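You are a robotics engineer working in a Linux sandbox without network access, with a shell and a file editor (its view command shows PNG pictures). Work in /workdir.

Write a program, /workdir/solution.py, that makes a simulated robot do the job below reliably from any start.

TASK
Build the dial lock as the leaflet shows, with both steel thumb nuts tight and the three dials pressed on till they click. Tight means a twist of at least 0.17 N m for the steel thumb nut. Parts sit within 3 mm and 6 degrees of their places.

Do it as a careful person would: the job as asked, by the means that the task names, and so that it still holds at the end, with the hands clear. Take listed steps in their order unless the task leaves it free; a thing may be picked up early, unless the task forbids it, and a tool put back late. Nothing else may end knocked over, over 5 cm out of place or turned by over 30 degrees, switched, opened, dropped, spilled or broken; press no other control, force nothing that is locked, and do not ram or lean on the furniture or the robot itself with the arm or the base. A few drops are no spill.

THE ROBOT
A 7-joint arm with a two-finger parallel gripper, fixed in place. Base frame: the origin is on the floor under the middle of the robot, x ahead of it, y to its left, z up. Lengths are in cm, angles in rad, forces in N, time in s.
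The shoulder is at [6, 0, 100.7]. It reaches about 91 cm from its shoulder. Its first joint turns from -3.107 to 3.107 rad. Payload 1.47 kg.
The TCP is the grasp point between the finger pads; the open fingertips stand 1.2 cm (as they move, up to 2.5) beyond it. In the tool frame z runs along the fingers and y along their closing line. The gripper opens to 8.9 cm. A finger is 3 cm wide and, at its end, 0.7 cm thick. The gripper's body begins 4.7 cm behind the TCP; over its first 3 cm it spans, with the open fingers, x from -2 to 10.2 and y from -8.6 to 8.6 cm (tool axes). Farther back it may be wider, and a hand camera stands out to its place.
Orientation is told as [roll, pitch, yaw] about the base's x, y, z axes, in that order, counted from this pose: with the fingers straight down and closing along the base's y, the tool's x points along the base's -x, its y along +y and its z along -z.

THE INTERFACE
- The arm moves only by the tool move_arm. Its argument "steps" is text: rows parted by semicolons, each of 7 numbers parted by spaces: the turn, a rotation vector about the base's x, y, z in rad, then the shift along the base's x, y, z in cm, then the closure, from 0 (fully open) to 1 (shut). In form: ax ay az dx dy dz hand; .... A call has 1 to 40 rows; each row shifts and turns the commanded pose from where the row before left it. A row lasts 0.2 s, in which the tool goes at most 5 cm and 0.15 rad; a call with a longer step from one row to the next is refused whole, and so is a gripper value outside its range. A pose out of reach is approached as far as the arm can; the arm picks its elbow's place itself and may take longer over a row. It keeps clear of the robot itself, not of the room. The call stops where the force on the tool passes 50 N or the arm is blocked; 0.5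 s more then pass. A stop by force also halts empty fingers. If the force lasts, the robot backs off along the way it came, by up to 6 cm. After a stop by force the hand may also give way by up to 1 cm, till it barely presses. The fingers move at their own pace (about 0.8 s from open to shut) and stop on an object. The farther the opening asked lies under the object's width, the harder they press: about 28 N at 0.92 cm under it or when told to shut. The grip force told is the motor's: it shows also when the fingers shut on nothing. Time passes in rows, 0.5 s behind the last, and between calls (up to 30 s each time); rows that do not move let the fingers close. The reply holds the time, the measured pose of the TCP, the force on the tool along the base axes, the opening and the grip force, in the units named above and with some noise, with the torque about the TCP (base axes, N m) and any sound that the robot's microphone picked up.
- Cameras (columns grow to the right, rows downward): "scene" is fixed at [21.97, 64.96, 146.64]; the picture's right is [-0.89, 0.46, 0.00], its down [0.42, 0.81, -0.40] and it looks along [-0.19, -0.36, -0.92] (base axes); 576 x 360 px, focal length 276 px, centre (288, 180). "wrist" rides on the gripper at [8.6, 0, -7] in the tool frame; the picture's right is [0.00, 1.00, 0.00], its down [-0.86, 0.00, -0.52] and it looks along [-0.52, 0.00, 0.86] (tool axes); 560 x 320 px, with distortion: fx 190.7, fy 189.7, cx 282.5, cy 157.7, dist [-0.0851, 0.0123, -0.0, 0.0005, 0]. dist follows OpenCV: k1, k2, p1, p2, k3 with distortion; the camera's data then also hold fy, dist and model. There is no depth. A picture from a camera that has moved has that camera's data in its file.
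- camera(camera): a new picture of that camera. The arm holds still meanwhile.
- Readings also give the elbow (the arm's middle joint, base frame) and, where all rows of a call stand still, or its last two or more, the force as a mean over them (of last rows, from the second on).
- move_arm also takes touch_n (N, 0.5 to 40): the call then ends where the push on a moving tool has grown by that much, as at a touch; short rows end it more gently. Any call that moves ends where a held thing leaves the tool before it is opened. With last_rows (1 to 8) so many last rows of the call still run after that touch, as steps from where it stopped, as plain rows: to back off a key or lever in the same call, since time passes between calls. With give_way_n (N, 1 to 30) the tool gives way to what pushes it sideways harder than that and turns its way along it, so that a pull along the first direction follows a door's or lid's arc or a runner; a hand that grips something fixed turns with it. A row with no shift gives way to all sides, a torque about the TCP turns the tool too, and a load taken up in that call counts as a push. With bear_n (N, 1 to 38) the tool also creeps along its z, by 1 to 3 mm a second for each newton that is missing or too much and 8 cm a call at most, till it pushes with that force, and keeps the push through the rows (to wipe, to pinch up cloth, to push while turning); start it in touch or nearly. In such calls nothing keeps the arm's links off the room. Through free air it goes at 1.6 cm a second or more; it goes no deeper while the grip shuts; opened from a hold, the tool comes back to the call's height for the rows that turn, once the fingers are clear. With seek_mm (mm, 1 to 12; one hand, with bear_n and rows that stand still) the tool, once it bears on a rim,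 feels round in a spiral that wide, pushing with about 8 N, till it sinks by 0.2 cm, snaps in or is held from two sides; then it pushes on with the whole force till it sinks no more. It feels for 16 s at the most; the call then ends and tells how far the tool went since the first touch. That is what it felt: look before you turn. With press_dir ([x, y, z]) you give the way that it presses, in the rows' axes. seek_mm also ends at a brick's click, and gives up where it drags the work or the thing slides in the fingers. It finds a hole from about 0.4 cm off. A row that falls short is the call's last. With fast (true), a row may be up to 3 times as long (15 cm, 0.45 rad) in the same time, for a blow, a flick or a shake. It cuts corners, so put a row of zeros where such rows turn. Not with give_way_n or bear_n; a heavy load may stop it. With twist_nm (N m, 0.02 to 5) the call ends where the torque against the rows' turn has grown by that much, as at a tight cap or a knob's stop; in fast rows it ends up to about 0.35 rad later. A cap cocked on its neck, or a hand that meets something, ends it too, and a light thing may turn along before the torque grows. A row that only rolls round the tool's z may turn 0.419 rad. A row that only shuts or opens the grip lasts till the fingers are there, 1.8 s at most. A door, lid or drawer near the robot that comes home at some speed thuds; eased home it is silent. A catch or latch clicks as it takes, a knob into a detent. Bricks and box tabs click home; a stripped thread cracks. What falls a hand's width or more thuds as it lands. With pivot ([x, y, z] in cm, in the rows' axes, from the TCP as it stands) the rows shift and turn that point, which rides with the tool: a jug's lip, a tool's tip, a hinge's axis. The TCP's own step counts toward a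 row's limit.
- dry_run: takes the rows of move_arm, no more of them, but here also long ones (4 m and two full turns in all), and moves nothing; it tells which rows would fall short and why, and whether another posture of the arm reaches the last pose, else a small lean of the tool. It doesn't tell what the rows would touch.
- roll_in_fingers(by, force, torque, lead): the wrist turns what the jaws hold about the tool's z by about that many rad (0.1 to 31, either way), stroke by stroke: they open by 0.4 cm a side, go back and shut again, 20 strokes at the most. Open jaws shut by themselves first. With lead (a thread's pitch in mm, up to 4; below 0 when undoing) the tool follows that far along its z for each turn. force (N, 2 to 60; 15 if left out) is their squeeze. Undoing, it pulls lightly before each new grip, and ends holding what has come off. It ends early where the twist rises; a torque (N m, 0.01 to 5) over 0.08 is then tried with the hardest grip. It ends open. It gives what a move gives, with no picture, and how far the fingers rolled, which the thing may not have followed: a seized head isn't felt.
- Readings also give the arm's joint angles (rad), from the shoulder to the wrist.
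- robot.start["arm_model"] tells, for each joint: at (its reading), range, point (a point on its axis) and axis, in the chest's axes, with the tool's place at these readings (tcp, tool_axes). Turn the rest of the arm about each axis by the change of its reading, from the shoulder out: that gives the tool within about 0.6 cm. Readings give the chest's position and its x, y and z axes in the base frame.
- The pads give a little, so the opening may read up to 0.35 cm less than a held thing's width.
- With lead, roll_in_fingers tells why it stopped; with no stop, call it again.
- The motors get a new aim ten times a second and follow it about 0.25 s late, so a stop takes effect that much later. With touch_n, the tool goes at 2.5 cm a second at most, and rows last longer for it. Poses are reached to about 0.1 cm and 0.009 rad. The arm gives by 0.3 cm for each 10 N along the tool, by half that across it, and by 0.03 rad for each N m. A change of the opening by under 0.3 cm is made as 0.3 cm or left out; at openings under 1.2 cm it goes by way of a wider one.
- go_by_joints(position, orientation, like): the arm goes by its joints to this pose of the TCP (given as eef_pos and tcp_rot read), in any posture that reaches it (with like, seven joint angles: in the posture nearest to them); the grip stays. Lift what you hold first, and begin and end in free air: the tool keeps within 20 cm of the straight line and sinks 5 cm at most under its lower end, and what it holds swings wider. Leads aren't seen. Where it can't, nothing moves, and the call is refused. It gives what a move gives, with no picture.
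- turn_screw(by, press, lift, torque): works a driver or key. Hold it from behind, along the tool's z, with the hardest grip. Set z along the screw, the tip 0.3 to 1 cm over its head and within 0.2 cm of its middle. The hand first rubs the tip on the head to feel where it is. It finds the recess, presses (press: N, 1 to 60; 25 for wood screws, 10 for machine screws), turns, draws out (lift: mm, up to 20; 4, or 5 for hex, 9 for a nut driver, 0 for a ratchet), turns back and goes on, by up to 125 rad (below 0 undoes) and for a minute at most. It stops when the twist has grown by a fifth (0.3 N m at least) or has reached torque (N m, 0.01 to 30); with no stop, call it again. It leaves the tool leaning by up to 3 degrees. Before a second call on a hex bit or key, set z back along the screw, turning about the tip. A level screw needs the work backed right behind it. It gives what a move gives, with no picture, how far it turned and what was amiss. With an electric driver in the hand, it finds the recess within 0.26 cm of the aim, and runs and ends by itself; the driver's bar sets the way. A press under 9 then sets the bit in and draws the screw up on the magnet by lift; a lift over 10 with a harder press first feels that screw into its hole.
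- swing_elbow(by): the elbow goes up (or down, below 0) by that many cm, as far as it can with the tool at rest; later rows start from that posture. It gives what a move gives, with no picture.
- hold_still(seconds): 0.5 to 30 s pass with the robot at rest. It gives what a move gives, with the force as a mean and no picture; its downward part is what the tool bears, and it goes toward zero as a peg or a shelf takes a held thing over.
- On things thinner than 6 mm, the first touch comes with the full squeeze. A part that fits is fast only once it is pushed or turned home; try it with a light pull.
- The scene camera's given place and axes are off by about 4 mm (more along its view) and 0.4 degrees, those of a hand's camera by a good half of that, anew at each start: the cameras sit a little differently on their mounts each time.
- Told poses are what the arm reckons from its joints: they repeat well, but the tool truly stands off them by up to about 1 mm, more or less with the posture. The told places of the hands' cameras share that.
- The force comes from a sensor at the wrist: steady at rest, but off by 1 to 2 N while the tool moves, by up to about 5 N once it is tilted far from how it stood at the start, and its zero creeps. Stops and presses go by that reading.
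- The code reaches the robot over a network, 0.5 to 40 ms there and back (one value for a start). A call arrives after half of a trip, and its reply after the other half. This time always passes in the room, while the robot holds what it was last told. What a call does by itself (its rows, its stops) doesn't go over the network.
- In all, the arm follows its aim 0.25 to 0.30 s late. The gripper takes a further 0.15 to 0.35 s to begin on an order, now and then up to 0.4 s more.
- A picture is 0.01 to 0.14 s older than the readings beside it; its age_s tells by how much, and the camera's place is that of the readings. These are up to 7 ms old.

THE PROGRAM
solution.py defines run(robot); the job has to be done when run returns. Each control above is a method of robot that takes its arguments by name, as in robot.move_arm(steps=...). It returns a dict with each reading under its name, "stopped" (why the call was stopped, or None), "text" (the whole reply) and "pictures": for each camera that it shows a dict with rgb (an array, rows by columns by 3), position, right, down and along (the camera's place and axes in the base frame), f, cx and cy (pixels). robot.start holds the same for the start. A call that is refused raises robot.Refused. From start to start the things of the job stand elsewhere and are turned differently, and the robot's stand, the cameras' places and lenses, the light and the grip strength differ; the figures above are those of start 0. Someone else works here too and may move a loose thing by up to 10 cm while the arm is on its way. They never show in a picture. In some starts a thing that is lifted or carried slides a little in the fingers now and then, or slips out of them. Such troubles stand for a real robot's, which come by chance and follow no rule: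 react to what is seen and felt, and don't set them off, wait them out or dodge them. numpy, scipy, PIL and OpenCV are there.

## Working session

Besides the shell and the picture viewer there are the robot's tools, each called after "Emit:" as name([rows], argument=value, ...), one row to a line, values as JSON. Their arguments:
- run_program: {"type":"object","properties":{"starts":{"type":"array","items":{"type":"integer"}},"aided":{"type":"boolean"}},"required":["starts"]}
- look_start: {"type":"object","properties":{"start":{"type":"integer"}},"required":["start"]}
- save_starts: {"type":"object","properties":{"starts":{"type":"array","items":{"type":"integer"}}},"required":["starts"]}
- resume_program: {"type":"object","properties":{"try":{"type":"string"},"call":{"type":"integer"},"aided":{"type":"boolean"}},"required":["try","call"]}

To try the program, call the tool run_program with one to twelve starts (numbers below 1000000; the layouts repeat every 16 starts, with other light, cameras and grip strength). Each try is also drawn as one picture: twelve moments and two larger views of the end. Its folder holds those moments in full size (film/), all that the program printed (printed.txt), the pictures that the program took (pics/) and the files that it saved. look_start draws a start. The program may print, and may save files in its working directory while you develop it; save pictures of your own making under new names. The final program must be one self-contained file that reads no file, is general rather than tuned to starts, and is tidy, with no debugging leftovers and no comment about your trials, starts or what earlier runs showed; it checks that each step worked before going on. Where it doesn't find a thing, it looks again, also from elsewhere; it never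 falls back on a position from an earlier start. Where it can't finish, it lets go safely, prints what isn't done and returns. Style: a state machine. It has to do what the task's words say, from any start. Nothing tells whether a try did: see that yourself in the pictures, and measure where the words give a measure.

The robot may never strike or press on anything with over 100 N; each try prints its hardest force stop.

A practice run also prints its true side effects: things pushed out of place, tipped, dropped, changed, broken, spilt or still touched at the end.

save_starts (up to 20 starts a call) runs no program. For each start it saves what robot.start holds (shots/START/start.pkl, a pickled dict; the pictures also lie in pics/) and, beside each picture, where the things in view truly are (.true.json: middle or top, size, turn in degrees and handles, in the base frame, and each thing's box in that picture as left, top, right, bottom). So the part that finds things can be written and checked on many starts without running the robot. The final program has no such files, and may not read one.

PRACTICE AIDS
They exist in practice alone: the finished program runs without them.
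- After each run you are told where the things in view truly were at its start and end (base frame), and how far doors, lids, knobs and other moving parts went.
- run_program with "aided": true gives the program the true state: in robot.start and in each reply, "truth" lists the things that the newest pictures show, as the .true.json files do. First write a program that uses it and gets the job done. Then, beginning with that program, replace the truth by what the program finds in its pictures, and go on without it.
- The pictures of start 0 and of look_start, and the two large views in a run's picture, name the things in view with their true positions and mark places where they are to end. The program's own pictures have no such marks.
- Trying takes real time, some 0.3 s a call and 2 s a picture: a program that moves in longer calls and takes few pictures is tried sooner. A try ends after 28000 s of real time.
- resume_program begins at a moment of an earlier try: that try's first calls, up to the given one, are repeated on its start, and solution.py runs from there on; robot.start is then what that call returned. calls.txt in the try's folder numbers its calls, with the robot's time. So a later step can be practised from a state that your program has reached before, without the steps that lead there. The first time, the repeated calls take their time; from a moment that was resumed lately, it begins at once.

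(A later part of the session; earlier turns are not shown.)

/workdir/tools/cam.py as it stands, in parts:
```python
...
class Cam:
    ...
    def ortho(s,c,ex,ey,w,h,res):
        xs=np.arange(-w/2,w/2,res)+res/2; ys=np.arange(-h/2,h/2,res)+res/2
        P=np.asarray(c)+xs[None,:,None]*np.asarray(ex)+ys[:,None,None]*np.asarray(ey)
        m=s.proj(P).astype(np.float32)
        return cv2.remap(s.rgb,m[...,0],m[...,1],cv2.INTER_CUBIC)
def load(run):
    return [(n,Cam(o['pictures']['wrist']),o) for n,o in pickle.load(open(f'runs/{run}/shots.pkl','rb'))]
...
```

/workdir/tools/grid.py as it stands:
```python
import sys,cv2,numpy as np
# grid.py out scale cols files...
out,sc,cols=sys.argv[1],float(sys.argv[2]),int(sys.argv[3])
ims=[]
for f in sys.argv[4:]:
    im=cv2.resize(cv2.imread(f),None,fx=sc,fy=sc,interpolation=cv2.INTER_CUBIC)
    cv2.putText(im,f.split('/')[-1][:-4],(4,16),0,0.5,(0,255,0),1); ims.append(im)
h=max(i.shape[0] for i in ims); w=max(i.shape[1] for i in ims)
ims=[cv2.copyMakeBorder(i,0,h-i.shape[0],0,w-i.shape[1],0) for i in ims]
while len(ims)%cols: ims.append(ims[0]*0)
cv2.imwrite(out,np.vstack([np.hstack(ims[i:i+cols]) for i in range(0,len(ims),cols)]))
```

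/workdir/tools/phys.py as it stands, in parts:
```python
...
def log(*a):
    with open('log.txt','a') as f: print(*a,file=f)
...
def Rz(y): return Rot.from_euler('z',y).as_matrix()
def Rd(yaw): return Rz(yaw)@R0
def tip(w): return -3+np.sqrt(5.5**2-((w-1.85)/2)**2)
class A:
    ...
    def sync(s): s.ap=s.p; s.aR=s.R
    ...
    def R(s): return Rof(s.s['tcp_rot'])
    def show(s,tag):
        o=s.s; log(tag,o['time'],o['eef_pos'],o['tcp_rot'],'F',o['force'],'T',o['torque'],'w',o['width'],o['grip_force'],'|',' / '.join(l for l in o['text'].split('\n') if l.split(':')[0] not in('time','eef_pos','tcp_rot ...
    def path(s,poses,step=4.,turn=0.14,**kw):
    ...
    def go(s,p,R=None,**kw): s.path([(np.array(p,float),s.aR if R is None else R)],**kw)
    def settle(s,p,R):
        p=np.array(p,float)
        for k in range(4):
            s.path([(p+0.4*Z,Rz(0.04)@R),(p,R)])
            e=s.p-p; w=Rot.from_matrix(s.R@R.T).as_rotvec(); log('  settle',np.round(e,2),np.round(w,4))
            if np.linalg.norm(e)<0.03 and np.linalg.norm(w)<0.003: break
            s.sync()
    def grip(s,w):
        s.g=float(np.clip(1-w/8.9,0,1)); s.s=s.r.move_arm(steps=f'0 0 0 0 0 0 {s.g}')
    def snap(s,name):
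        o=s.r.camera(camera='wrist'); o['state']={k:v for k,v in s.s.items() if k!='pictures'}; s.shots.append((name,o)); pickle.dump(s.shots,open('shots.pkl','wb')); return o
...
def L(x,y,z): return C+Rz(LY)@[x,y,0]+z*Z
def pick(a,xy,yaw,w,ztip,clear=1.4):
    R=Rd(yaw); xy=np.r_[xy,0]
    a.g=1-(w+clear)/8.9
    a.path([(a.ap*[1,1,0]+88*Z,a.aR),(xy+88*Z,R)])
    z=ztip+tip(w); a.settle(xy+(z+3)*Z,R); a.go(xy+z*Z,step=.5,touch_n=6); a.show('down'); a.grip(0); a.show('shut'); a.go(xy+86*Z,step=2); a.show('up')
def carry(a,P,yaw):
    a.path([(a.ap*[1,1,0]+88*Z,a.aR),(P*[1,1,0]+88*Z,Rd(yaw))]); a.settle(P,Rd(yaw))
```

Emit:
resume_program(try="runs/010_start14", call=74)

```text
start 14: the program ran to its end; ended at 148 s after 46 calls; force stops 0; side effects: dl bar is still touched; picture: runs/011_start14/film.png
truly, at the start (base frame, cm): red code wheel middle [43.2, -1.2, 75.3], turned 64.0 degrees; white code wheel middle [57.1, 21.1, 75.3], turned 74.0 degrees; blue code wheel middle [57.3, -0.2, 75.3], turned 11.0 degrees; locking bar middle [32.2, -22.7, 75.6], turned 32.0 degrees; black lock cover middle [40.9, 20.3, 75.7], turned -90.0 degrees; number dial middle [44.8, -21.6, 74.8], turned -49.0 degrees; number dial middle [32.9, 6.4, 74.8], turned -46.0 degrees; number dial middle [52.3, -21.5, 74.8], turned -150.0 degrees; steel thumb nut middle [41.4, -7.4, 74.7], turned 38.0 degrees; steel thumb nut middle [57.4, -7.8, 74.7], turned 170.0 degrees; leaflet middle [77.0, -4.5, 87.3], turned -74.0 degrees
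truly, at the end (base frame, cm): red code wheel middle [50.7, 6.0, 77.5], turned 64.0 degrees; white code wheel middle [50.7, 0.4, 77.5], turned 76.0 degrees; blue code wheel middle [50.7, -5.0, 77.5], turned 10.0 degrees; locking bar middle [47.8, 0.6, 79.4], turned -90.0 degrees; black lock cover middle [40.9, 20.3, 75.7], turned -90.0 degrees; number dial middle [44.8, -21.6, 74.8], turned -49.0 degrees; number dial middle [32.9, 6.4, 74.8], turned -46.0 degrees; number dial middle [52.3, -21.5, 74.8], turned -150.0 degrees; steel thumb nut middle [41.4, -7.4, 74.7], turned 38.0 degrees; steel thumb nut middle [57.4, -7.8, 74.7], turned 170.0 degrees; cover rest middle [40.9, 20.3, 74.7], turned -90.0 degrees; leaflet middle [77.0, -4.5, 87.3], turned -74.0 degrees
```

```bash
cd /workdir; r=$(ls -d runs/* | tail -1); echo $r; cat $r/log.txt | cut -c1-150
```

```text
runs/011_start14
same [ 0.07 -0.05  0.04] [-0.     0.005 -0.008]
same [ 0.05 -0.01  0.02] [-0.      0.005  -0.0028]
same [ 0.07 -0.01  0.04] [-0.     0.003 -0.004]
same [ 0.04 -0.01  0.  ] [-0.     0.003 -0.004]
scanx 0 [ 0.05 -0.01  0.04] [-0.002  0.002 -0.004]
scanx 1 [ 0.04 -0.01 -0.04] [-0.002 -0.    -0.008]
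scanx 2 [ 0.07 -0.    0.01] [-0.002 -0.    -0.008]
scanx 3 [ 0.06 -0.   -0.03] [-0.002 -0.    -0.004]
scanx 4 [ 0.13 -0.01  0.09] [-0.002  -0.     -0.0028]
scanx 5 [ 0.09 -0.   -0.04] [-0.     0.007 -0.006]
scanx 6 [ 0.12 -0.03  0.03] [-0.     0.005 -0.006]
scanx 7 [0.2  0.02 0.01] [-0.     0.005 -0.005]
scanroll 0 [ 0.07 -0.04  0.  ] [-0.     0.005 -0.005]
scanroll 1 [ 0.02 -0.05 -0.06] [-0.     0.005 -0.008]
scanroll 2 [ 0.03 -0.05 -0.01] [ 0.001  0.002 -0.008]
scanroll 3 [ 0.05 -0.05  0.01] [ 0.01   0.005 -0.004]
scanroll 4 [ 0.03 -0.03  0.04] [ 0.009   0.004  -0.0048]
scanroll 5 [ 0.01  0.02 -0.02] [ 0.009   0.004  -0.0028]
scanroll 6 [-0.   -0.03 -0.03] [ 0.009   0.002  -0.0048]
scanroll 7 [ 0.04 -0.03 -0.04] [ 0.016  0.004 -0.006]
down [ 0.01 -0.01  0.01] [-0.001  0.007 -0.008]
down [0.02 0.02 0.05] [-0.     0.007 -0.008]
down [0.04 0.03 0.  ] [-0.     0.007 -0.008]
down [0.02 0.02 0.01] [-0.     0.007 -0.008]
down [0.05 0.02 0.  ] [-0.     0.007 -0.008]
down [-0.01 -0.02  0.  ] [-0.     0.005 -0.008]
down [-0.03 -0.02  0.  ] [-0.     0.007 -0.008]
down [ 0.03 -0.    0.02] [-0.     0.007 -0.008]
above [-0.03  0.01 -0.02] [ 0.     0.007 -0.01 ]
insert -1.85 123.3 [48.17, 0.52, 80.83] [0.0, -0.007, 3.138] F [-0.2, 0.2, 0.7] T [-0.08, 0.02, -0.01] w 0.87 28.3 | stopped in row 11: the force on t
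above [-0.07  0.06 -0.09] [ 0.004  -0.001   0.0012]
insert -1.95 129.1 [48.01, 0.58, 80.02] [-0.002, 0.0, -3.136] F [0.1, 0.1, 0.3] T [-0.02, 0.03, 0.02] w 0.87 27.8 | stopped in row 19: the force on th
above [-0.08 -0.    0.02] [-0.005  -0.005   0.0012]
insert -2.05 134.9 [47.88, 0.55, 80.0] [0.004, 0.005, -3.136] F [-0.2, 0.4, 0.5] T [-0.02, -0.01, 0.02] w 0.87 27.8 | stopped in row 19: the force on 
above [ 0.04 -0.02  0.07] [0.003  0.     0.0002]
insert -2.15 140.6 [47.85, 0.5, 80.01] [-0.002, 0.0, -3.137] F [0.2, 0.5, 0.5] T [-0.09, 0.04, 0.02] w 0.87 28.0 | stopped in row 19: the force on the
above [-0.03 -0.    0.  ] [0.003  0.     0.0002]
insert -2.25 144.0 [47.77, 0.53, 81.21] [-0.003, 0.0, -3.137] F [0.6, 0.3, -0.9] T [-0.05, 0.04, 0.0] w 0.87 27.7 | stopped in row 7: the force on the
above [-0.07  0.03 -0.02] [0.003  0.     0.0002]
insert -2.35 147.1 [47.54, 0.56, 81.3] [-0.002, 0.0, -3.137] F [0.6, 0.4, 0.1] T [-0.13, 0.1, 0.02] w 0.87 28.3 | stopped in row 5: the force on the t
```

```bash
cd /workdir
python3 - <<'E'
s=open('/workdir/tools/phys.py').read()
i=s.index("    def settle"); j=s.index("    def grip")
s=s[:i]+'''    def settle(s,p,R):
        p=np.array(p,float); s.go(p,R); E=[]
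        for k in range(3):
            s.path([(p+0.4*Z,Rz(0.04*(-1)**k)@R),(p,R)])
            E.append(np.r_[s.p-p,Rot.from_matrix(s.R@R.T).as_rotvec()])
        e=np.mean(E,0); log('  settle',np.round(e,3)); s.ap=s.ap+e[:3]; s.aR=Rot.from_rotvec(e[3:]).as_matrix()@s.aR
        s.path([(p+0.4*Z,Rz(-0.04)@R),(p,R)])
'''+s[j:]
open('/workdir/tools/phys.py','w').write(s)
E
cat > tools/exp6.py <<'E'
def run(robot):
    a=A(robot); Y=LY-np.pi/2; R=Rd(Y)
    a.settle(L(0,-2.03,81.9),R)
    a.go(L(0,-2.03,75.8+1.4+2.5),step=.2,touch_n=4); a.show('bar')
    a.grip(2.); a.go(a.ap+5*Z); a.snap('bar placed')
    pick(a,(40.9,20.3),LY+np.pi,5.8,75.1,2.); a.snap('cover held')
    carry(a,L(0,0,80.3-.3+tip(5.8)),LY+np.pi); a.snap('cover held')
    a.go(L(0,0,77.-.3+tip(5.8)),step=.2,touch_n=4); a.show('cover'); a.snap('cover down')
    a.grip(7.5); a.go(a.ap+6*Z)
    a.go(L(0,3,86),Rd(Y)); a.snap('cover placed')
    for xy,x in [((41.433,-7.365),-10.4),((57.335,-7.863),10.4)]:
        pick(a,xy,Y,2.4,74.25)
        carry(a,L(x,0,79.6+.25+2.5),Y); a.snap('nut held')
        a.go(L(x,0,77.5+.25+2.5),step=.1,touch_n=4); a.show('nut')
        if x>0:
            a.path([(a.ap,a.aR)]*3,bear_n=8,seek_mm=3); a.show('seek')
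        for k in range(4):
            a.s=robot.roll_in_fingers(by=6.28*3,force=15,torque=0.25,lead=1.); a.show('roll')
            if 'twist' in a.s['text'] or a.s['stopped']: break
        a.sync(); a.g=1-a.s['width']/8.9; a.go(a.ap+5*Z); a.snap('nut on')
    for xy,x in [((32.9,6.4),-5.5),((44.8,-21.6),0),((52.3,-21.5),5.5)]:
        pick(a,xy,LY+np.pi,3.2,74.4)
        carry(a,L(x,.7,80.3+.4+2.45),LY+np.pi); a.snap('dial held')
        a.go(L(x,.7,77.5+.4+2.45),step=.1,touch_n=4); a.show('dial')
        if x==0:
            a.path([(a.ap,a.aR)]*3,bear_n=30,seek_mm=3); a.show('seek')
        else:
            a.go(a.ap-2.5*Z,step=.1,touch_n=30); a.show('press')
        a.grip(4.4); a.go(a.ap+5*Z); a.snap('dial on')
E
cat tools/phys.py tools/exp6.py > solution.py
```

```text
(no output)
```

Emit:
resume_program(try="runs/010_start14", call=74)

```text
start 14: the program ran to its end; ended at 587 s after 140 calls; force stops 0; side effects: none; picture: runs/012_start14/film.png
truly, at the start (base frame, cm): red code wheel middle [43.2, -1.2, 75.3], turned 64.0 degrees; white code wheel middle [57.1, 21.1, 75.3], turned 74.0 degrees; blue code wheel middle [57.3, -0.2, 75.3], turned 11.0 degrees; locking bar middle [32.2, -22.7, 75.6], turned 32.0 degrees; black lock cover middle [40.9, 20.3, 75.7], turned -90.0 degrees; number dial middle [44.8, -21.6, 74.8], turned -49.0 degrees; number dial middle [32.9, 6.4, 74.8], turned -46.0 degrees; number dial middle [52.3, -21.5, 74.8], turned -150.0 degrees; steel thumb nut middle [41.4, -7.4, 74.7], turned 38.0 degrees; steel thumb nut middle [57.4, -7.8, 74.7], turned 170.0 degrees; leaflet middle [77.0, -4.5, 87.3], turned -74.0 degrees
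truly, at the end (base frame, cm): red code wheel middle [50.7, 6.0, 77.5], turned 64.0 degrees; locking bar middle [48.3, 0.6, 77.8], turned -90.0 degrees; black lock cover middle [50.0, 0.5, 77.8], turned -90.0 degrees; number dial middle [50.7, 0.5, 79.7], turned -53.0 degrees; number dial middle [33.5, -1.2, 74.8], turned -43.0 degrees; number dial middle [50.7, -5.0, 79.8], turned -155.0 degrees; steel thumb nut middle [50.0, 10.9, 78.8], turned 29.0 degrees; steel thumb nut middle [50.0, -9.9, 78.8], turned 166.0 degrees; leaflet middle [77.0, -4.5, 87.3], turned -74.0 degrees; cover rest middle [40.9, 20.3, 74.7], turned -90.0 degrees
```

```bash
cd /workdir; r=$(ls -d runs/* | tail -1); echo $r; grep -v -E "^(down|up)" $r/log.txt | sed 's/; the commanded pose now lies.*tool got//' | cut -c1-420;  python3 tools/grid.py view/a.png 0.7 4 $(ls $r/pics/*wrist.png | tail -12)
```

```text
runs/012_start14
  settle [ 0.03  -0.034  0.013 -0.002  0.002 -0.005]
bar 102.2 [47.93, 0.55, 80.0] [-0.003, 0.002, -3.138] F [0.0, 0.3, 0.5] T [-0.05, 0.02, 0.01] w 0.87 28.1 | stopped in row 11: the force on the tool changed by as much as was asked
  settle [-0.1    0.05   0.01   0.002 -0.003  0.002]
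shut 115.8 [40.9, 20.33, 77.21] [0.0, 0.0, 1.574] F [0.1, 0.0, -0.1] T [0.01, 0.01, 0.0] w 5.81 27.2 | mean force: [-0.03, 0.28, 0.3]
  settle [ 0.017  0.03  -0.033  0.    -0.001 -0.002]
cover 127.8 [50.01, 0.56, 79.52] [0.007, 0.0, 1.573] F [-0.1, 0.4, -0.3] T [-0.06, -0.03, -0.01] w 5.81 27.4 | stopped in row 16: the force on the tool changed by as much as was asked
  settle [ 0.04  -0.048  0.024  0.003  0.003  0.002]
shut 142.6 [41.42, -7.31, 76.75] [-0.002, 0.002, -3.138] F [0.2, 0.6, 0.2] T [-0.1, 0.05, 0.02] w 2.39 28.3 | mean force: [0.13, 0.47, 0.32]
  settle [ 0.025  0.053 -0.027  0.002 -0.002 -0.   ]
nut 153.6 [49.94, 10.87, 81.47] [0.0, -0.002, -3.138] F [0.5, 0.2, 0.1] T [-0.02, 0.05, 0.02] w 2.36 28.1 | stopped in row 11: the force on the tool changed by as much as was asked
roll 215.8 [50.05, 10.88, 81.26] [0.007, -0.014, 0.699] F [0.4, 0.4, -0.1] T [-0.05, 0.07, 0.02] w 3.61 0.2 | mean force: [0.37, 0.29, -0.17] / fingers rolled: 18.151 / strokes: 7
roll 277.7 [49.9, 10.84, 81.12] [-0.009, -0.024, 0.533] F [0.2, 0.4, -0.3] T [-0.04, 0.03, 0.02] w 3.61 0.1 | mean force: [0.31, 0.53, -0.29] / fingers rolled: 15.882 / strokes: 6
roll 311.6 [50.01, 10.9, 81.09] [0.011, 0.021, -2.232] F [0.1, 0.2, -0.1] T [0.0, 0.02, 0.02] w 3.69 0.1 | mean force: [0.02, 0.37, -0.16] / fingers rolled: 3.613 / strokes: 4 / stopped: the twist at the wrist rose to the torque asked for
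  settle [ 0.035  0.003 -0.003  0.    -0.001  0.002]
shut 322.7 [57.28, -7.84, 76.76] [0.0, 0.003, -3.14] F [0.0, 0.1, 0.3] T [0.01, 0.02, 0.02] w 2.47 27.8 | mean force: [0.08, 0.09, 0.24]
  settle [-0.039  0.02   0.     0.    -0.001  0.002]
nut 331.9 [50.0, -9.87, 82.03] [0.002, -0.004, -3.138] F [0.0, 0.3, -0.5] T [-0.02, 0.0, 0.03] w 2.47 28.0 | stopped in row 6: the force on the tool changed by as much as was asked
seek 340.2 [49.96, -9.93, 81.4] [-0.004, 0.019, 3.107] F [0.4, 0.6, 0.4] T [-0.02, -0.01, 0.0] w 2.39 27.4 | mean force: [-0.3, -0.35, 6.88] / the tool went since the first touch: [-0.01, -0.01, -0.05] / stopped in row 3: it sank and bears again, or is held from two sides; the commanded pose is now the measured one
roll 404.4 [49.96, -9.92, 80.95] [-0.007, -0.016, 0.129] F [0.3, 0.5, 0.1] T [-0.06, 0.07, 0.02] w 3.69 0.1 | mean force: [0.37, 0.72, 0.21] / fingers rolled: 18.675 / strokes: 7
roll 464.7 [49.97, -9.87, 80.68] [-0.016, -0.016, 0.124] F [0.4, 0.8, 0.2] T [-0.1, 0.08, 0.02] w 3.57 0.0 | mean force: [0.4, 0.82, 0.22] / fingers rolled: 15.708 / strokes: 6
roll 492.3 [49.97, -9.88, 80.65] [-0.014, 0.0, 0.401] F [-0.1, 0.8, 0.2] T [-0.09, 0.0, 0.02] w 3.57 0.1 | mean force: [0.0, 0.68, 0.21] / fingers rolled: 2.95 / strokes: 3 / stopped: the twist at the wrist rose to the torque asked for
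  settle [ 0.     0.02   0.038  0.    -0.003 -0.002]
shut 504.4 [32.88, 6.37, 76.84] [0.005, 0.005, 1.572] F [0.0, 0.7, 0.8] T [-0.08, 0.01, 0.02] w 0.0 20.4 | mean force: [-0.05, 0.68, 0.76]
  settle [-0.023 -0.023 -0.04  -0.002 -0.     0.   ]
dial 515.5 [50.67, 6.0, 82.38] [0.004, -0.007, 1.574] F [0.0, 0.3, 0.9] T [-0.02, 0.05, 0.04] w 0.0 20.5 | stopped in row 12: the force on the tool changed by as much as was asked
press 518.9 [50.71, 6.0, 82.38] [0.004, -0.007, 1.574] F [0.0, 0.5, 1.2] T [-0.06, -0.04, 0.03] w 0.0 20.1 | stopped in row 14: the force on the tool changed by as much as was asked
  settle [-0.093  0.033 -0.035 -0.002 -0.001 -0.   ]
shut 532.4 [44.83, -21.58, 76.85] [-0.002, 0.002, 1.573] F [-0.2, 0.9, 0.5] T [-0.1, 0.0, 0.03] w 3.15 27.9 | mean force: [-0.26, 0.95, 0.52]
  settle [ 0.007 -0.01   0.03  -0.001 -0.002  0.002]
dial 544.4 [50.71, 0.56, 81.82] [-0.003, 0.002, 1.571] F [-0.3, 0.4, 1.0] T [-0.06, -0.02, 0.02] w 3.15 28.5 | stopped in row 15: the force on the tool changed by as much as was asked
seek 554.3 [50.68, 0.54, 81.65] [-0.012, -0.021, 1.574] F [0.3, 0.6, 0.8] T [-0.12, 0.04, 0.04] w 3.15 28.0 | mean force: [-1.58, 0.69, 8.55] / the tool went since the first touch: [-0.06, -0.03, -0.15] / heard: snap / stopped in row 3: it sank and bears again, or is held from two sides; the commanded pose is now the measured one
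  settle [ 0.003 -0.017 -0.015 -0.001 -0.002  0.001]
shut 567.0 [52.36, -21.49, 76.86] [-0.004, 0.002, 1.571] F [0.1, 0.8, 0.8] T [-0.11, 0.02, 0.02] w 3.15 28.0 | mean force: [-0.03, 0.78, 0.6]
  settle [ 0.016  0.007  0.03   0.004  0.001 -0.001]
dial 579.0 [50.73, -4.98, 81.83] [0.005, 0.0, 1.576] F [-0.4, 0.5, 0.8] T [-0.06, -0.01, 0.03] w 3.15 28.3 | stopped in row 16: the force on the tool changed by as much as was asked
press 584.5 [50.76, -4.95, 80.59] [0.0, 0.0, 1.572] F [-11.6, 0.6, 26.9] T [-0.14, 0.23, 0.04] w 3.15 27.9 | 
```

View /workdir/view/a.png

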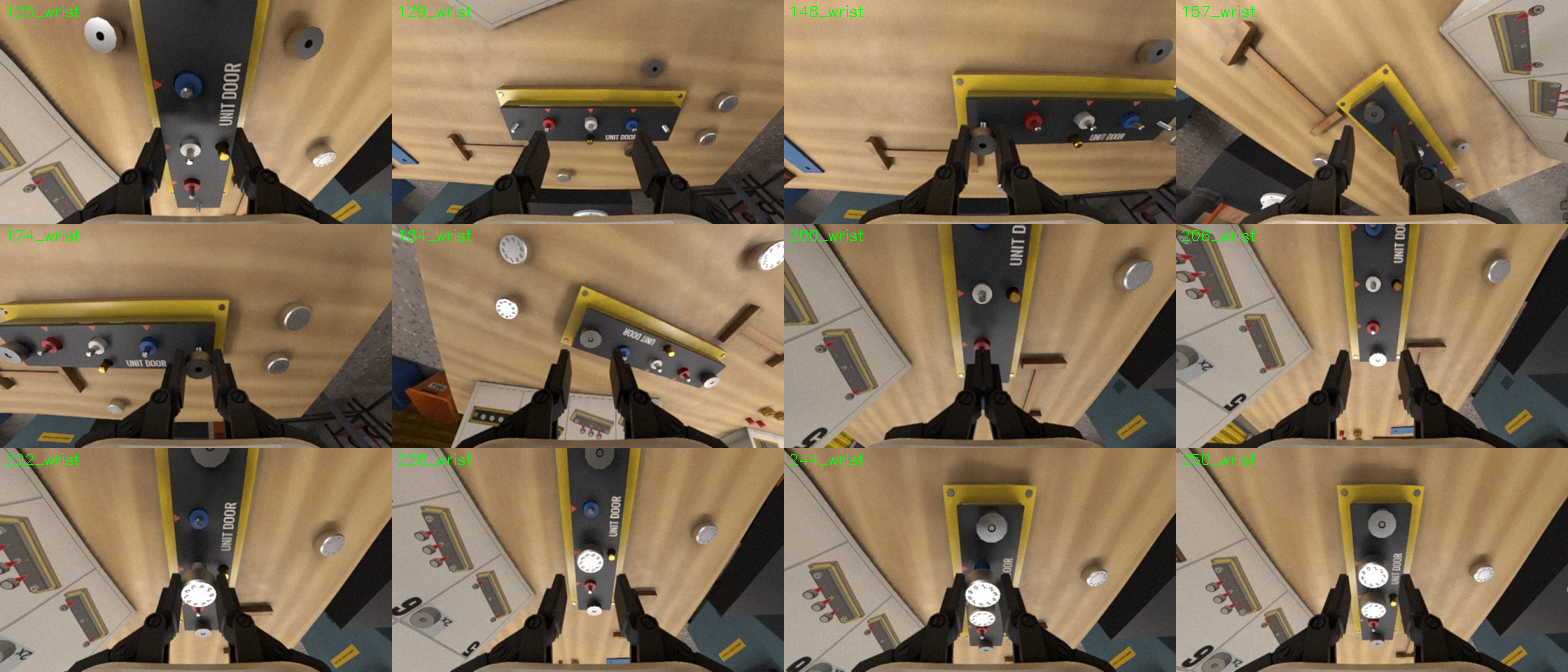

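```bash
cd /workdir
tail -8 runs/012_start14/calls.txt; cat runs/012_start14/printed.txt | tail -3
```

```text
207 574.2 s move_arm
208 575.1 s move_arm
209 575.2 s camera
210 579.0 s move_arm
211 584.5 s move_arm
212 586.2 s move_arm
213 587.1 s move_arm
214 587.2 s camera
```

```bash
cd /workdir; cat > tools/exp7.py <<'E'
def run(robot):
    a=A(robot); Y=LY-np.pi/2; R=Rd(Y)
    a.g=1.; a.go(L(5.5,.7,87),R)
    for x in [5.5,0]:
        a.go(L(x,.7,84),R)
        for f in [3,12,20,30,40]:
            a.go(a.ap-2.5*Z,step=.1,touch_n=f); a.show('press %d'%f)
            if 'snap' in a.s['text']: break
        a.go(a.p+1*Z); a.go(a.ap-2.5*Z,step=.1,touch_n=3); a.show('after')
        a.go(a.p+2*Z)
    a.grip(3.6); a.go(L(10.4,0,85),R); a.go(L(10.4,0,81),R,step=.5); a.grip(0)
    for k in range(3):
        a.go(a.ap,Rz(-0.3)@a.aR,turn=0.02,twist_nm=0.2); a.show('twist')
        a.s=robot.hold_still(seconds=.5); a.show('hold')
    a.grip(3.6); a.go(a.ap+5*Z)
E
cat tools/phys.py tools/exp7.py > solution.py
```

```text
(no output)
```

Emit:
resume_program(try="runs/012_start14", call=213)

```text
start 14: the program ran to its end; ended at 644 s after 30 calls; force stops 0; side effects: none; picture: runs/013_start14/film.png
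truly, at the start (base frame, cm): red code wheel middle [43.2, -1.2, 75.3], turned 64.0 degrees; white code wheel middle [57.1, 21.1, 75.3], turned 74.0 degrees; blue code wheel middle [57.3, -0.2, 75.3], turned 11.0 degrees; locking bar middle [32.2, -22.7, 75.6], turned 32.0 degrees; black lock cover middle [40.9, 20.3, 75.7], turned -90.0 degrees; number dial middle [44.8, -21.6, 74.8], turned -49.0 degrees; number dial middle [32.9, 6.4, 74.8], turned -46.0 degrees; number dial middle [52.3, -21.5, 74.8], turned -150.0 degrees; steel thumb nut middle [41.4, -7.4, 74.7], turned 38.0 degrees; steel thumb nut middle [57.4, -7.8, 74.7], turned 170.0 degrees; leaflet middle [77.0, -4.5, 87.3], turned -74.0 degrees
truly, at the end (base frame, cm): red code wheel middle [50.7, 6.0, 77.5], turned 64.0 degrees; locking bar middle [48.3, 0.6, 77.8], turned -90.0 degrees; black lock cover middle [50.0, 0.5, 77.8], turned -90.0 degrees; number dial middle [50.7, 0.5, 79.7], turned -53.0 degrees; number dial middle [33.5, -1.2, 74.8], turned -43.0 degrees; number dial middle [50.7, -5.0, 79.7], turned -155.0 degrees; steel thumb nut middle [50.0, 10.9, 78.8], turned 29.0 degrees; steel thumb nut middle [50.0, -9.9, 78.8], turned 165.0 degrees; leaflet middle [77.0, -4.5, 87.3], turned -74.0 degrees; cover rest middle [40.9, 20.3, 74.7], turned -90.0 degrees
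```

```bash
cd /workdir; r=$(ls -d runs/* | tail -1); echo $r; cat $r/log.txt | sed 's/; the commanded pose now lies.*tool got//; s/the force on the tool changed by as much as was asked/touch/' | cut -c1-320
```

```text
runs/013_start14
press 3 593.5 [50.74, -4.92, 83.12] [-0.002, 0.0, -3.135] F [-0.7, 1.0, 0.8] T [-0.15, -0.06, 0.02] w 0.0 22.7 | stopped in row 11: touch
press 12 595.6 [50.75, -4.94, 83.12] [-0.002, 0.0, -3.135] F [-0.9, 1.0, 2.0] T [-0.13, 0.01, 0.03] w 0.0 21.6 | stopped in row 8: touch
press 20 598.2 [50.78, -4.94, 83.12] [-0.002, 0.0, -3.135] F [-0.9, 1.4, 2.4] T [-0.17, 0.04, 0.03] w 0.0 21.7 | stopped in row 11: touch
press 30 601.8 [50.72, -4.95, 83.0] [-0.002, 0.0, -3.135] F [-1.8, 1.1, 3.4] T [-0.14, 0.05, 0.02] w 0.0 21.3 | heard: snap / stopped in row 15: touch
after 605.5 [50.75, -4.96, 82.98] [-0.002, 0.0, -3.135] F [-0.4, 1.0, 0.6] T [-0.12, -0.04, 0.02] w 0.0 22.5 | stopped in row 12: touch
press 3 610.2 [50.64, 0.59, 82.98] [-0.003, 0.0, -3.14] F [-0.1, 0.8, 0.8] T [-0.1, 0.01, 0.02] w 0.0 22.5 | stopped in row 13: touch
press 12 612.0 [50.63, 0.59, 82.98] [-0.003, 0.0, -3.14] F [-0.7, 1.0, 1.7] T [-0.15, 0.03, 0.03] w 0.0 22.4 | stopped in row 7: touch
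press 20 614.6 [50.63, 0.59, 82.98] [-0.003, 0.0, -3.14] F [-0.4, 0.9, 1.0] T [-0.12, -0.01, 0.02] w 0.0 22.7 | stopped in row 10: touch
press 30 618.0 [50.65, 0.61, 82.98] [-0.003, 0.0, -3.14] F [-0.6, 1.0, 1.5] T [-0.09, -0.03, 0.03] w 0.0 22.4 | stopped in row 15: touch
press 40 622.2 [50.61, 0.6, 82.98] [-0.003, 0.0, -3.142] F [-3.0, 0.8, 5.6] T [-0.13, 0.05, 0.03] w 0.0 21.7 | stopped in row 18: touch
after 625.8 [50.66, 0.6, 82.98] [-0.003, 0.0, -3.14] F [-0.4, 0.8, 0.9] T [-0.09, -0.04, 0.02] w 0.0 21.9 | stopped in row 11: touch
twist 636.8 [50.04, -9.9, 81.0] [0.005, 0.004, 2.897] F [-0.5, 0.1, 0.8] T [-0.14, -0.01, -0.02] w 2.36 27.6 | stopped in row 14: the torque grew by the amount asked; the commanded pose is now the measured one
hold 637.8 [50.04, -9.9, 81.0] [0.005, 0.003, 2.901] F [-0.5, 0.5, 0.5] T [-0.26, -0.01, 0.01] w 2.36 27.7 | mean force: [-0.68, -0.01, 0.72]
twist 638.8 [50.05, -9.9, 81.0] [0.005, 0.004, 2.883] F [-0.4, 0.7, 0.4] T [0.1, -0.08, -0.1] w 2.36 27.9 | stopped in row 3: the torque grew by the amount asked; the commanded pose is now the measured one
hold 639.8 [50.05, -9.9, 81.0] [0.005, 0.003, 2.889] F [-0.4, 0.5, 0.5] T [0.13, -0.07, 0.09] w 2.36 27.9 | mean force: [-0.38, 0.71, 0.55]
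twist 640.8 [50.05, -9.9, 80.99] [0.003, 0.004, 2.878] F [-0.1, 1.1, 0.5] T [0.02, -0.01, -0.02] w 2.36 27.7 | stopped in row 3: the torque grew by the amount asked; the commanded pose is now the measured one
hold 641.8 [50.05, -9.9, 80.99] [0.004, 0.003, 2.881] F [-0.4, 0.4, 0.5] T [0.02, -0.08, -0.05] w 2.36 27.7 | mean force: [-0.31, 0.85, 0.56]
```

```bash
cd /workdir
cat > /tmp/a.py <<'E'
import sys,glob; sys.path.insert(0,'tools')
from cam import *
rows=[]
for i in range(16):
    r=glob.glob(f'runs/00[678]_start{i}/shots.pkl')
    if not r: continue
    S=load(r[0].split('/')[1]); T=S[0][2]['all']
    def col(c,P,rad):
        im=c.ortho(P,[1,0,0],[0,1,0],2*rad,2*rad,rad/4).reshape(-1,3).astype(float); return np.median(im,0)
    def lc(c): c=c+8; return np.array([np.log(c[0]/c[1]),np.log(c[1]/c[2])])
    out={}
    for n,c,o in S[5:]:
        t=min([t for t in T if t['name']==n],key=lambda t:np.linalg.norm(t['centre']-c.o))
        P=np.array(t['centre']); w=col(c,P*[1,1,0]+[0,0,74],6); P[2]=t['foot_top_z'][1]
        if 'wheel' in n: P+=[1.1,0,-1.8]
        if 'nut' in n: P+=[0.7,0,0]
        if 'bar' in n: y=np.radians(t['yaw']); P+=[3*np.cos(y)+.2*np.sin(y),3*np.sin(y)-.2*np.cos(y),-2.3]
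        if 'cover' in n: y=np.radians(t['yaw']); P+=[3*np.cos(y),3*np.sin(y),0]
        p=col(c,P,0.2); k=n.split()[-1] if 'wheel' not in n else n.split()[0]
        out[k]='%s %.2f,%.2f x%.1f'%(k,*(lc(p)-lc(w)),p.sum()/w.sum())
    print(i,w.astype(int),np.round(lc(w),2),' | '.join(out[k] for k in sorted(out)))
E
python3 /tmp/a.py
```

```text
0 [170 135  95] [0.22 0.33] bar 0.12,0.68 x0.7 | blue -0.55,-0.77 x0.5 | cover -0.01,-0.01 x0.7 | dial -0.16,-0.30 x1.1 | nut -0.17,-0.27 x0.8 | red 0.89,-0.24 x0.5 | white -0.15,-0.28 x1.2
1 [184 144  94] [0.23 0.4 ] bar 0.09,0.70 x0.8 | blue -0.62,-0.76 x0.6 | cover -0.02,-0.01 x0.8 | dial -0.14,-0.32 x1.2 | nut -0.14,-0.30 x0.7 | red 0.93,-0.16 x0.5 | white -0.12,-0.23 x1.0
2 [174 139  97] [0.21 0.33] bar 0.07,0.72 x0.7 | blue -0.60,-0.82 x0.6 | cover -0.00,-0.02 x0.8 | dial -0.17,-0.29 x1.1 | nut -0.17,-0.29 x0.7 | red 0.79,-0.19 x0.5 | white -0.16,-0.29 x1.3
3 [130 109  76] [0.17 0.33] bar 0.10,0.73 x0.5 | blue -0.31,-0.57 x0.7 | cover -0.19,-0.19 x0.7 | dial -0.16,-0.34 x1.1 | nut -0.17,-0.39 x0.8 | red 0.02,0.00 x1.0 | white -0.18,-0.30 x1.4
5 [200 162 120] [0.2  0.28] bar 0.08,0.53 x0.8 | blue -0.60,-0.78 x0.6 | cover -0.01,-0.02 x0.8 | dial -0.16,-0.31 x1.1 | nut -0.14,-0.29 x0.7 | red 0.79,-0.21 x0.7 | white -0.16,-0.26 x1.3
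8 [148 119  87] [0.21 0.29] bar 0.11,0.74 x0.6 | blue -0.62,-0.79 x0.7 | cover -0.01,-0.01 x1.0 | dial -0.14,-0.35 x1.1 | nut -0.16,-0.28 x0.8 | red 0.87,-0.24 x0.6 | white -0.19,-0.30 x1.5
9 [69 65 63] [0.05 0.03] bar 0.09,0.67 x0.7 | blue -0.62,-0.79 x0.5 | cover -0.02,0.00 x0.8 | dial -0.15,-0.32 x1.1 | nut -0.15,-0.29 x0.8 | red 0.05,-0.31 x1.2 | white -0.15,-0.30 x1.3
10 [170 132  86] [0.24 0.39] bar 0.06,0.71 x0.7 | blue -0.62,-0.78 x0.6 | cover -0.01,-0.13 x0.8 | dial -0.18,-0.29 x1.0 | nut -0.17,-0.31 x0.7 | red 0.86,-0.24 x0.6 | white -0.16,-0.28 x1.3
11 [174 145 106] [0.17 0.29] bar 0.09,0.71 x0.5 | blue -0.59,-0.76 x0.5 | cover -0.02,-0.02 x0.8 | dial -0.13,-0.33 x1.2 | nut -0.16,-0.29 x0.8 | red 0.86,-0.23 x0.5 | white -0.15,-0.26 x1.2
12 [193 157 107] [0.2  0.36] bar 0.10,0.71 x0.6 | blue -0.59,-0.79 x0.5 | cover -0.05,-0.08 x0.8 | dial -0.15,-0.30 x1.2 | nut -0.15,-0.31 x0.7 | red 0.84,-0.21 x0.7 | white -0.15,-0.31 x1.2
13 [185 147 107] [0.22 0.3 ] bar 0.08,0.76 x0.4 | blue -0.62,-0.84 x0.5 | cover 0.01,-0.08 x0.7 | dial -0.19,-0.30 x1.0 | nut -0.18,-0.29 x0.9 | red 0.90,-0.18 x0.5 | white -0.15,-0.28 x1.1
14 [109  85  67] [0.23 0.22] bar 0.07,0.73 x0.7 | blue -0.62,-0.88 x0.7 | cover -0.22,-0.23 x0.6 | dial -0.17,-0.31 x1.0 | nut -0.20,-0.37 x0.8 | red 0.81,-0.24 x0.7 | white -0.15,-0.30 x1.2
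15 [152 128  94] [0.16 0.29] bar 0.10,0.70 x0.5 | blue -0.62,-0.78 x0.5 | cover 0.00,-0.04 x0.8 | dial -0.16,-0.33 x1.1 | nut -0.16,-0.29 x0.8 | red 0.86,-0.24 x0.5 | white -0.15,-0.26 x1.2
```

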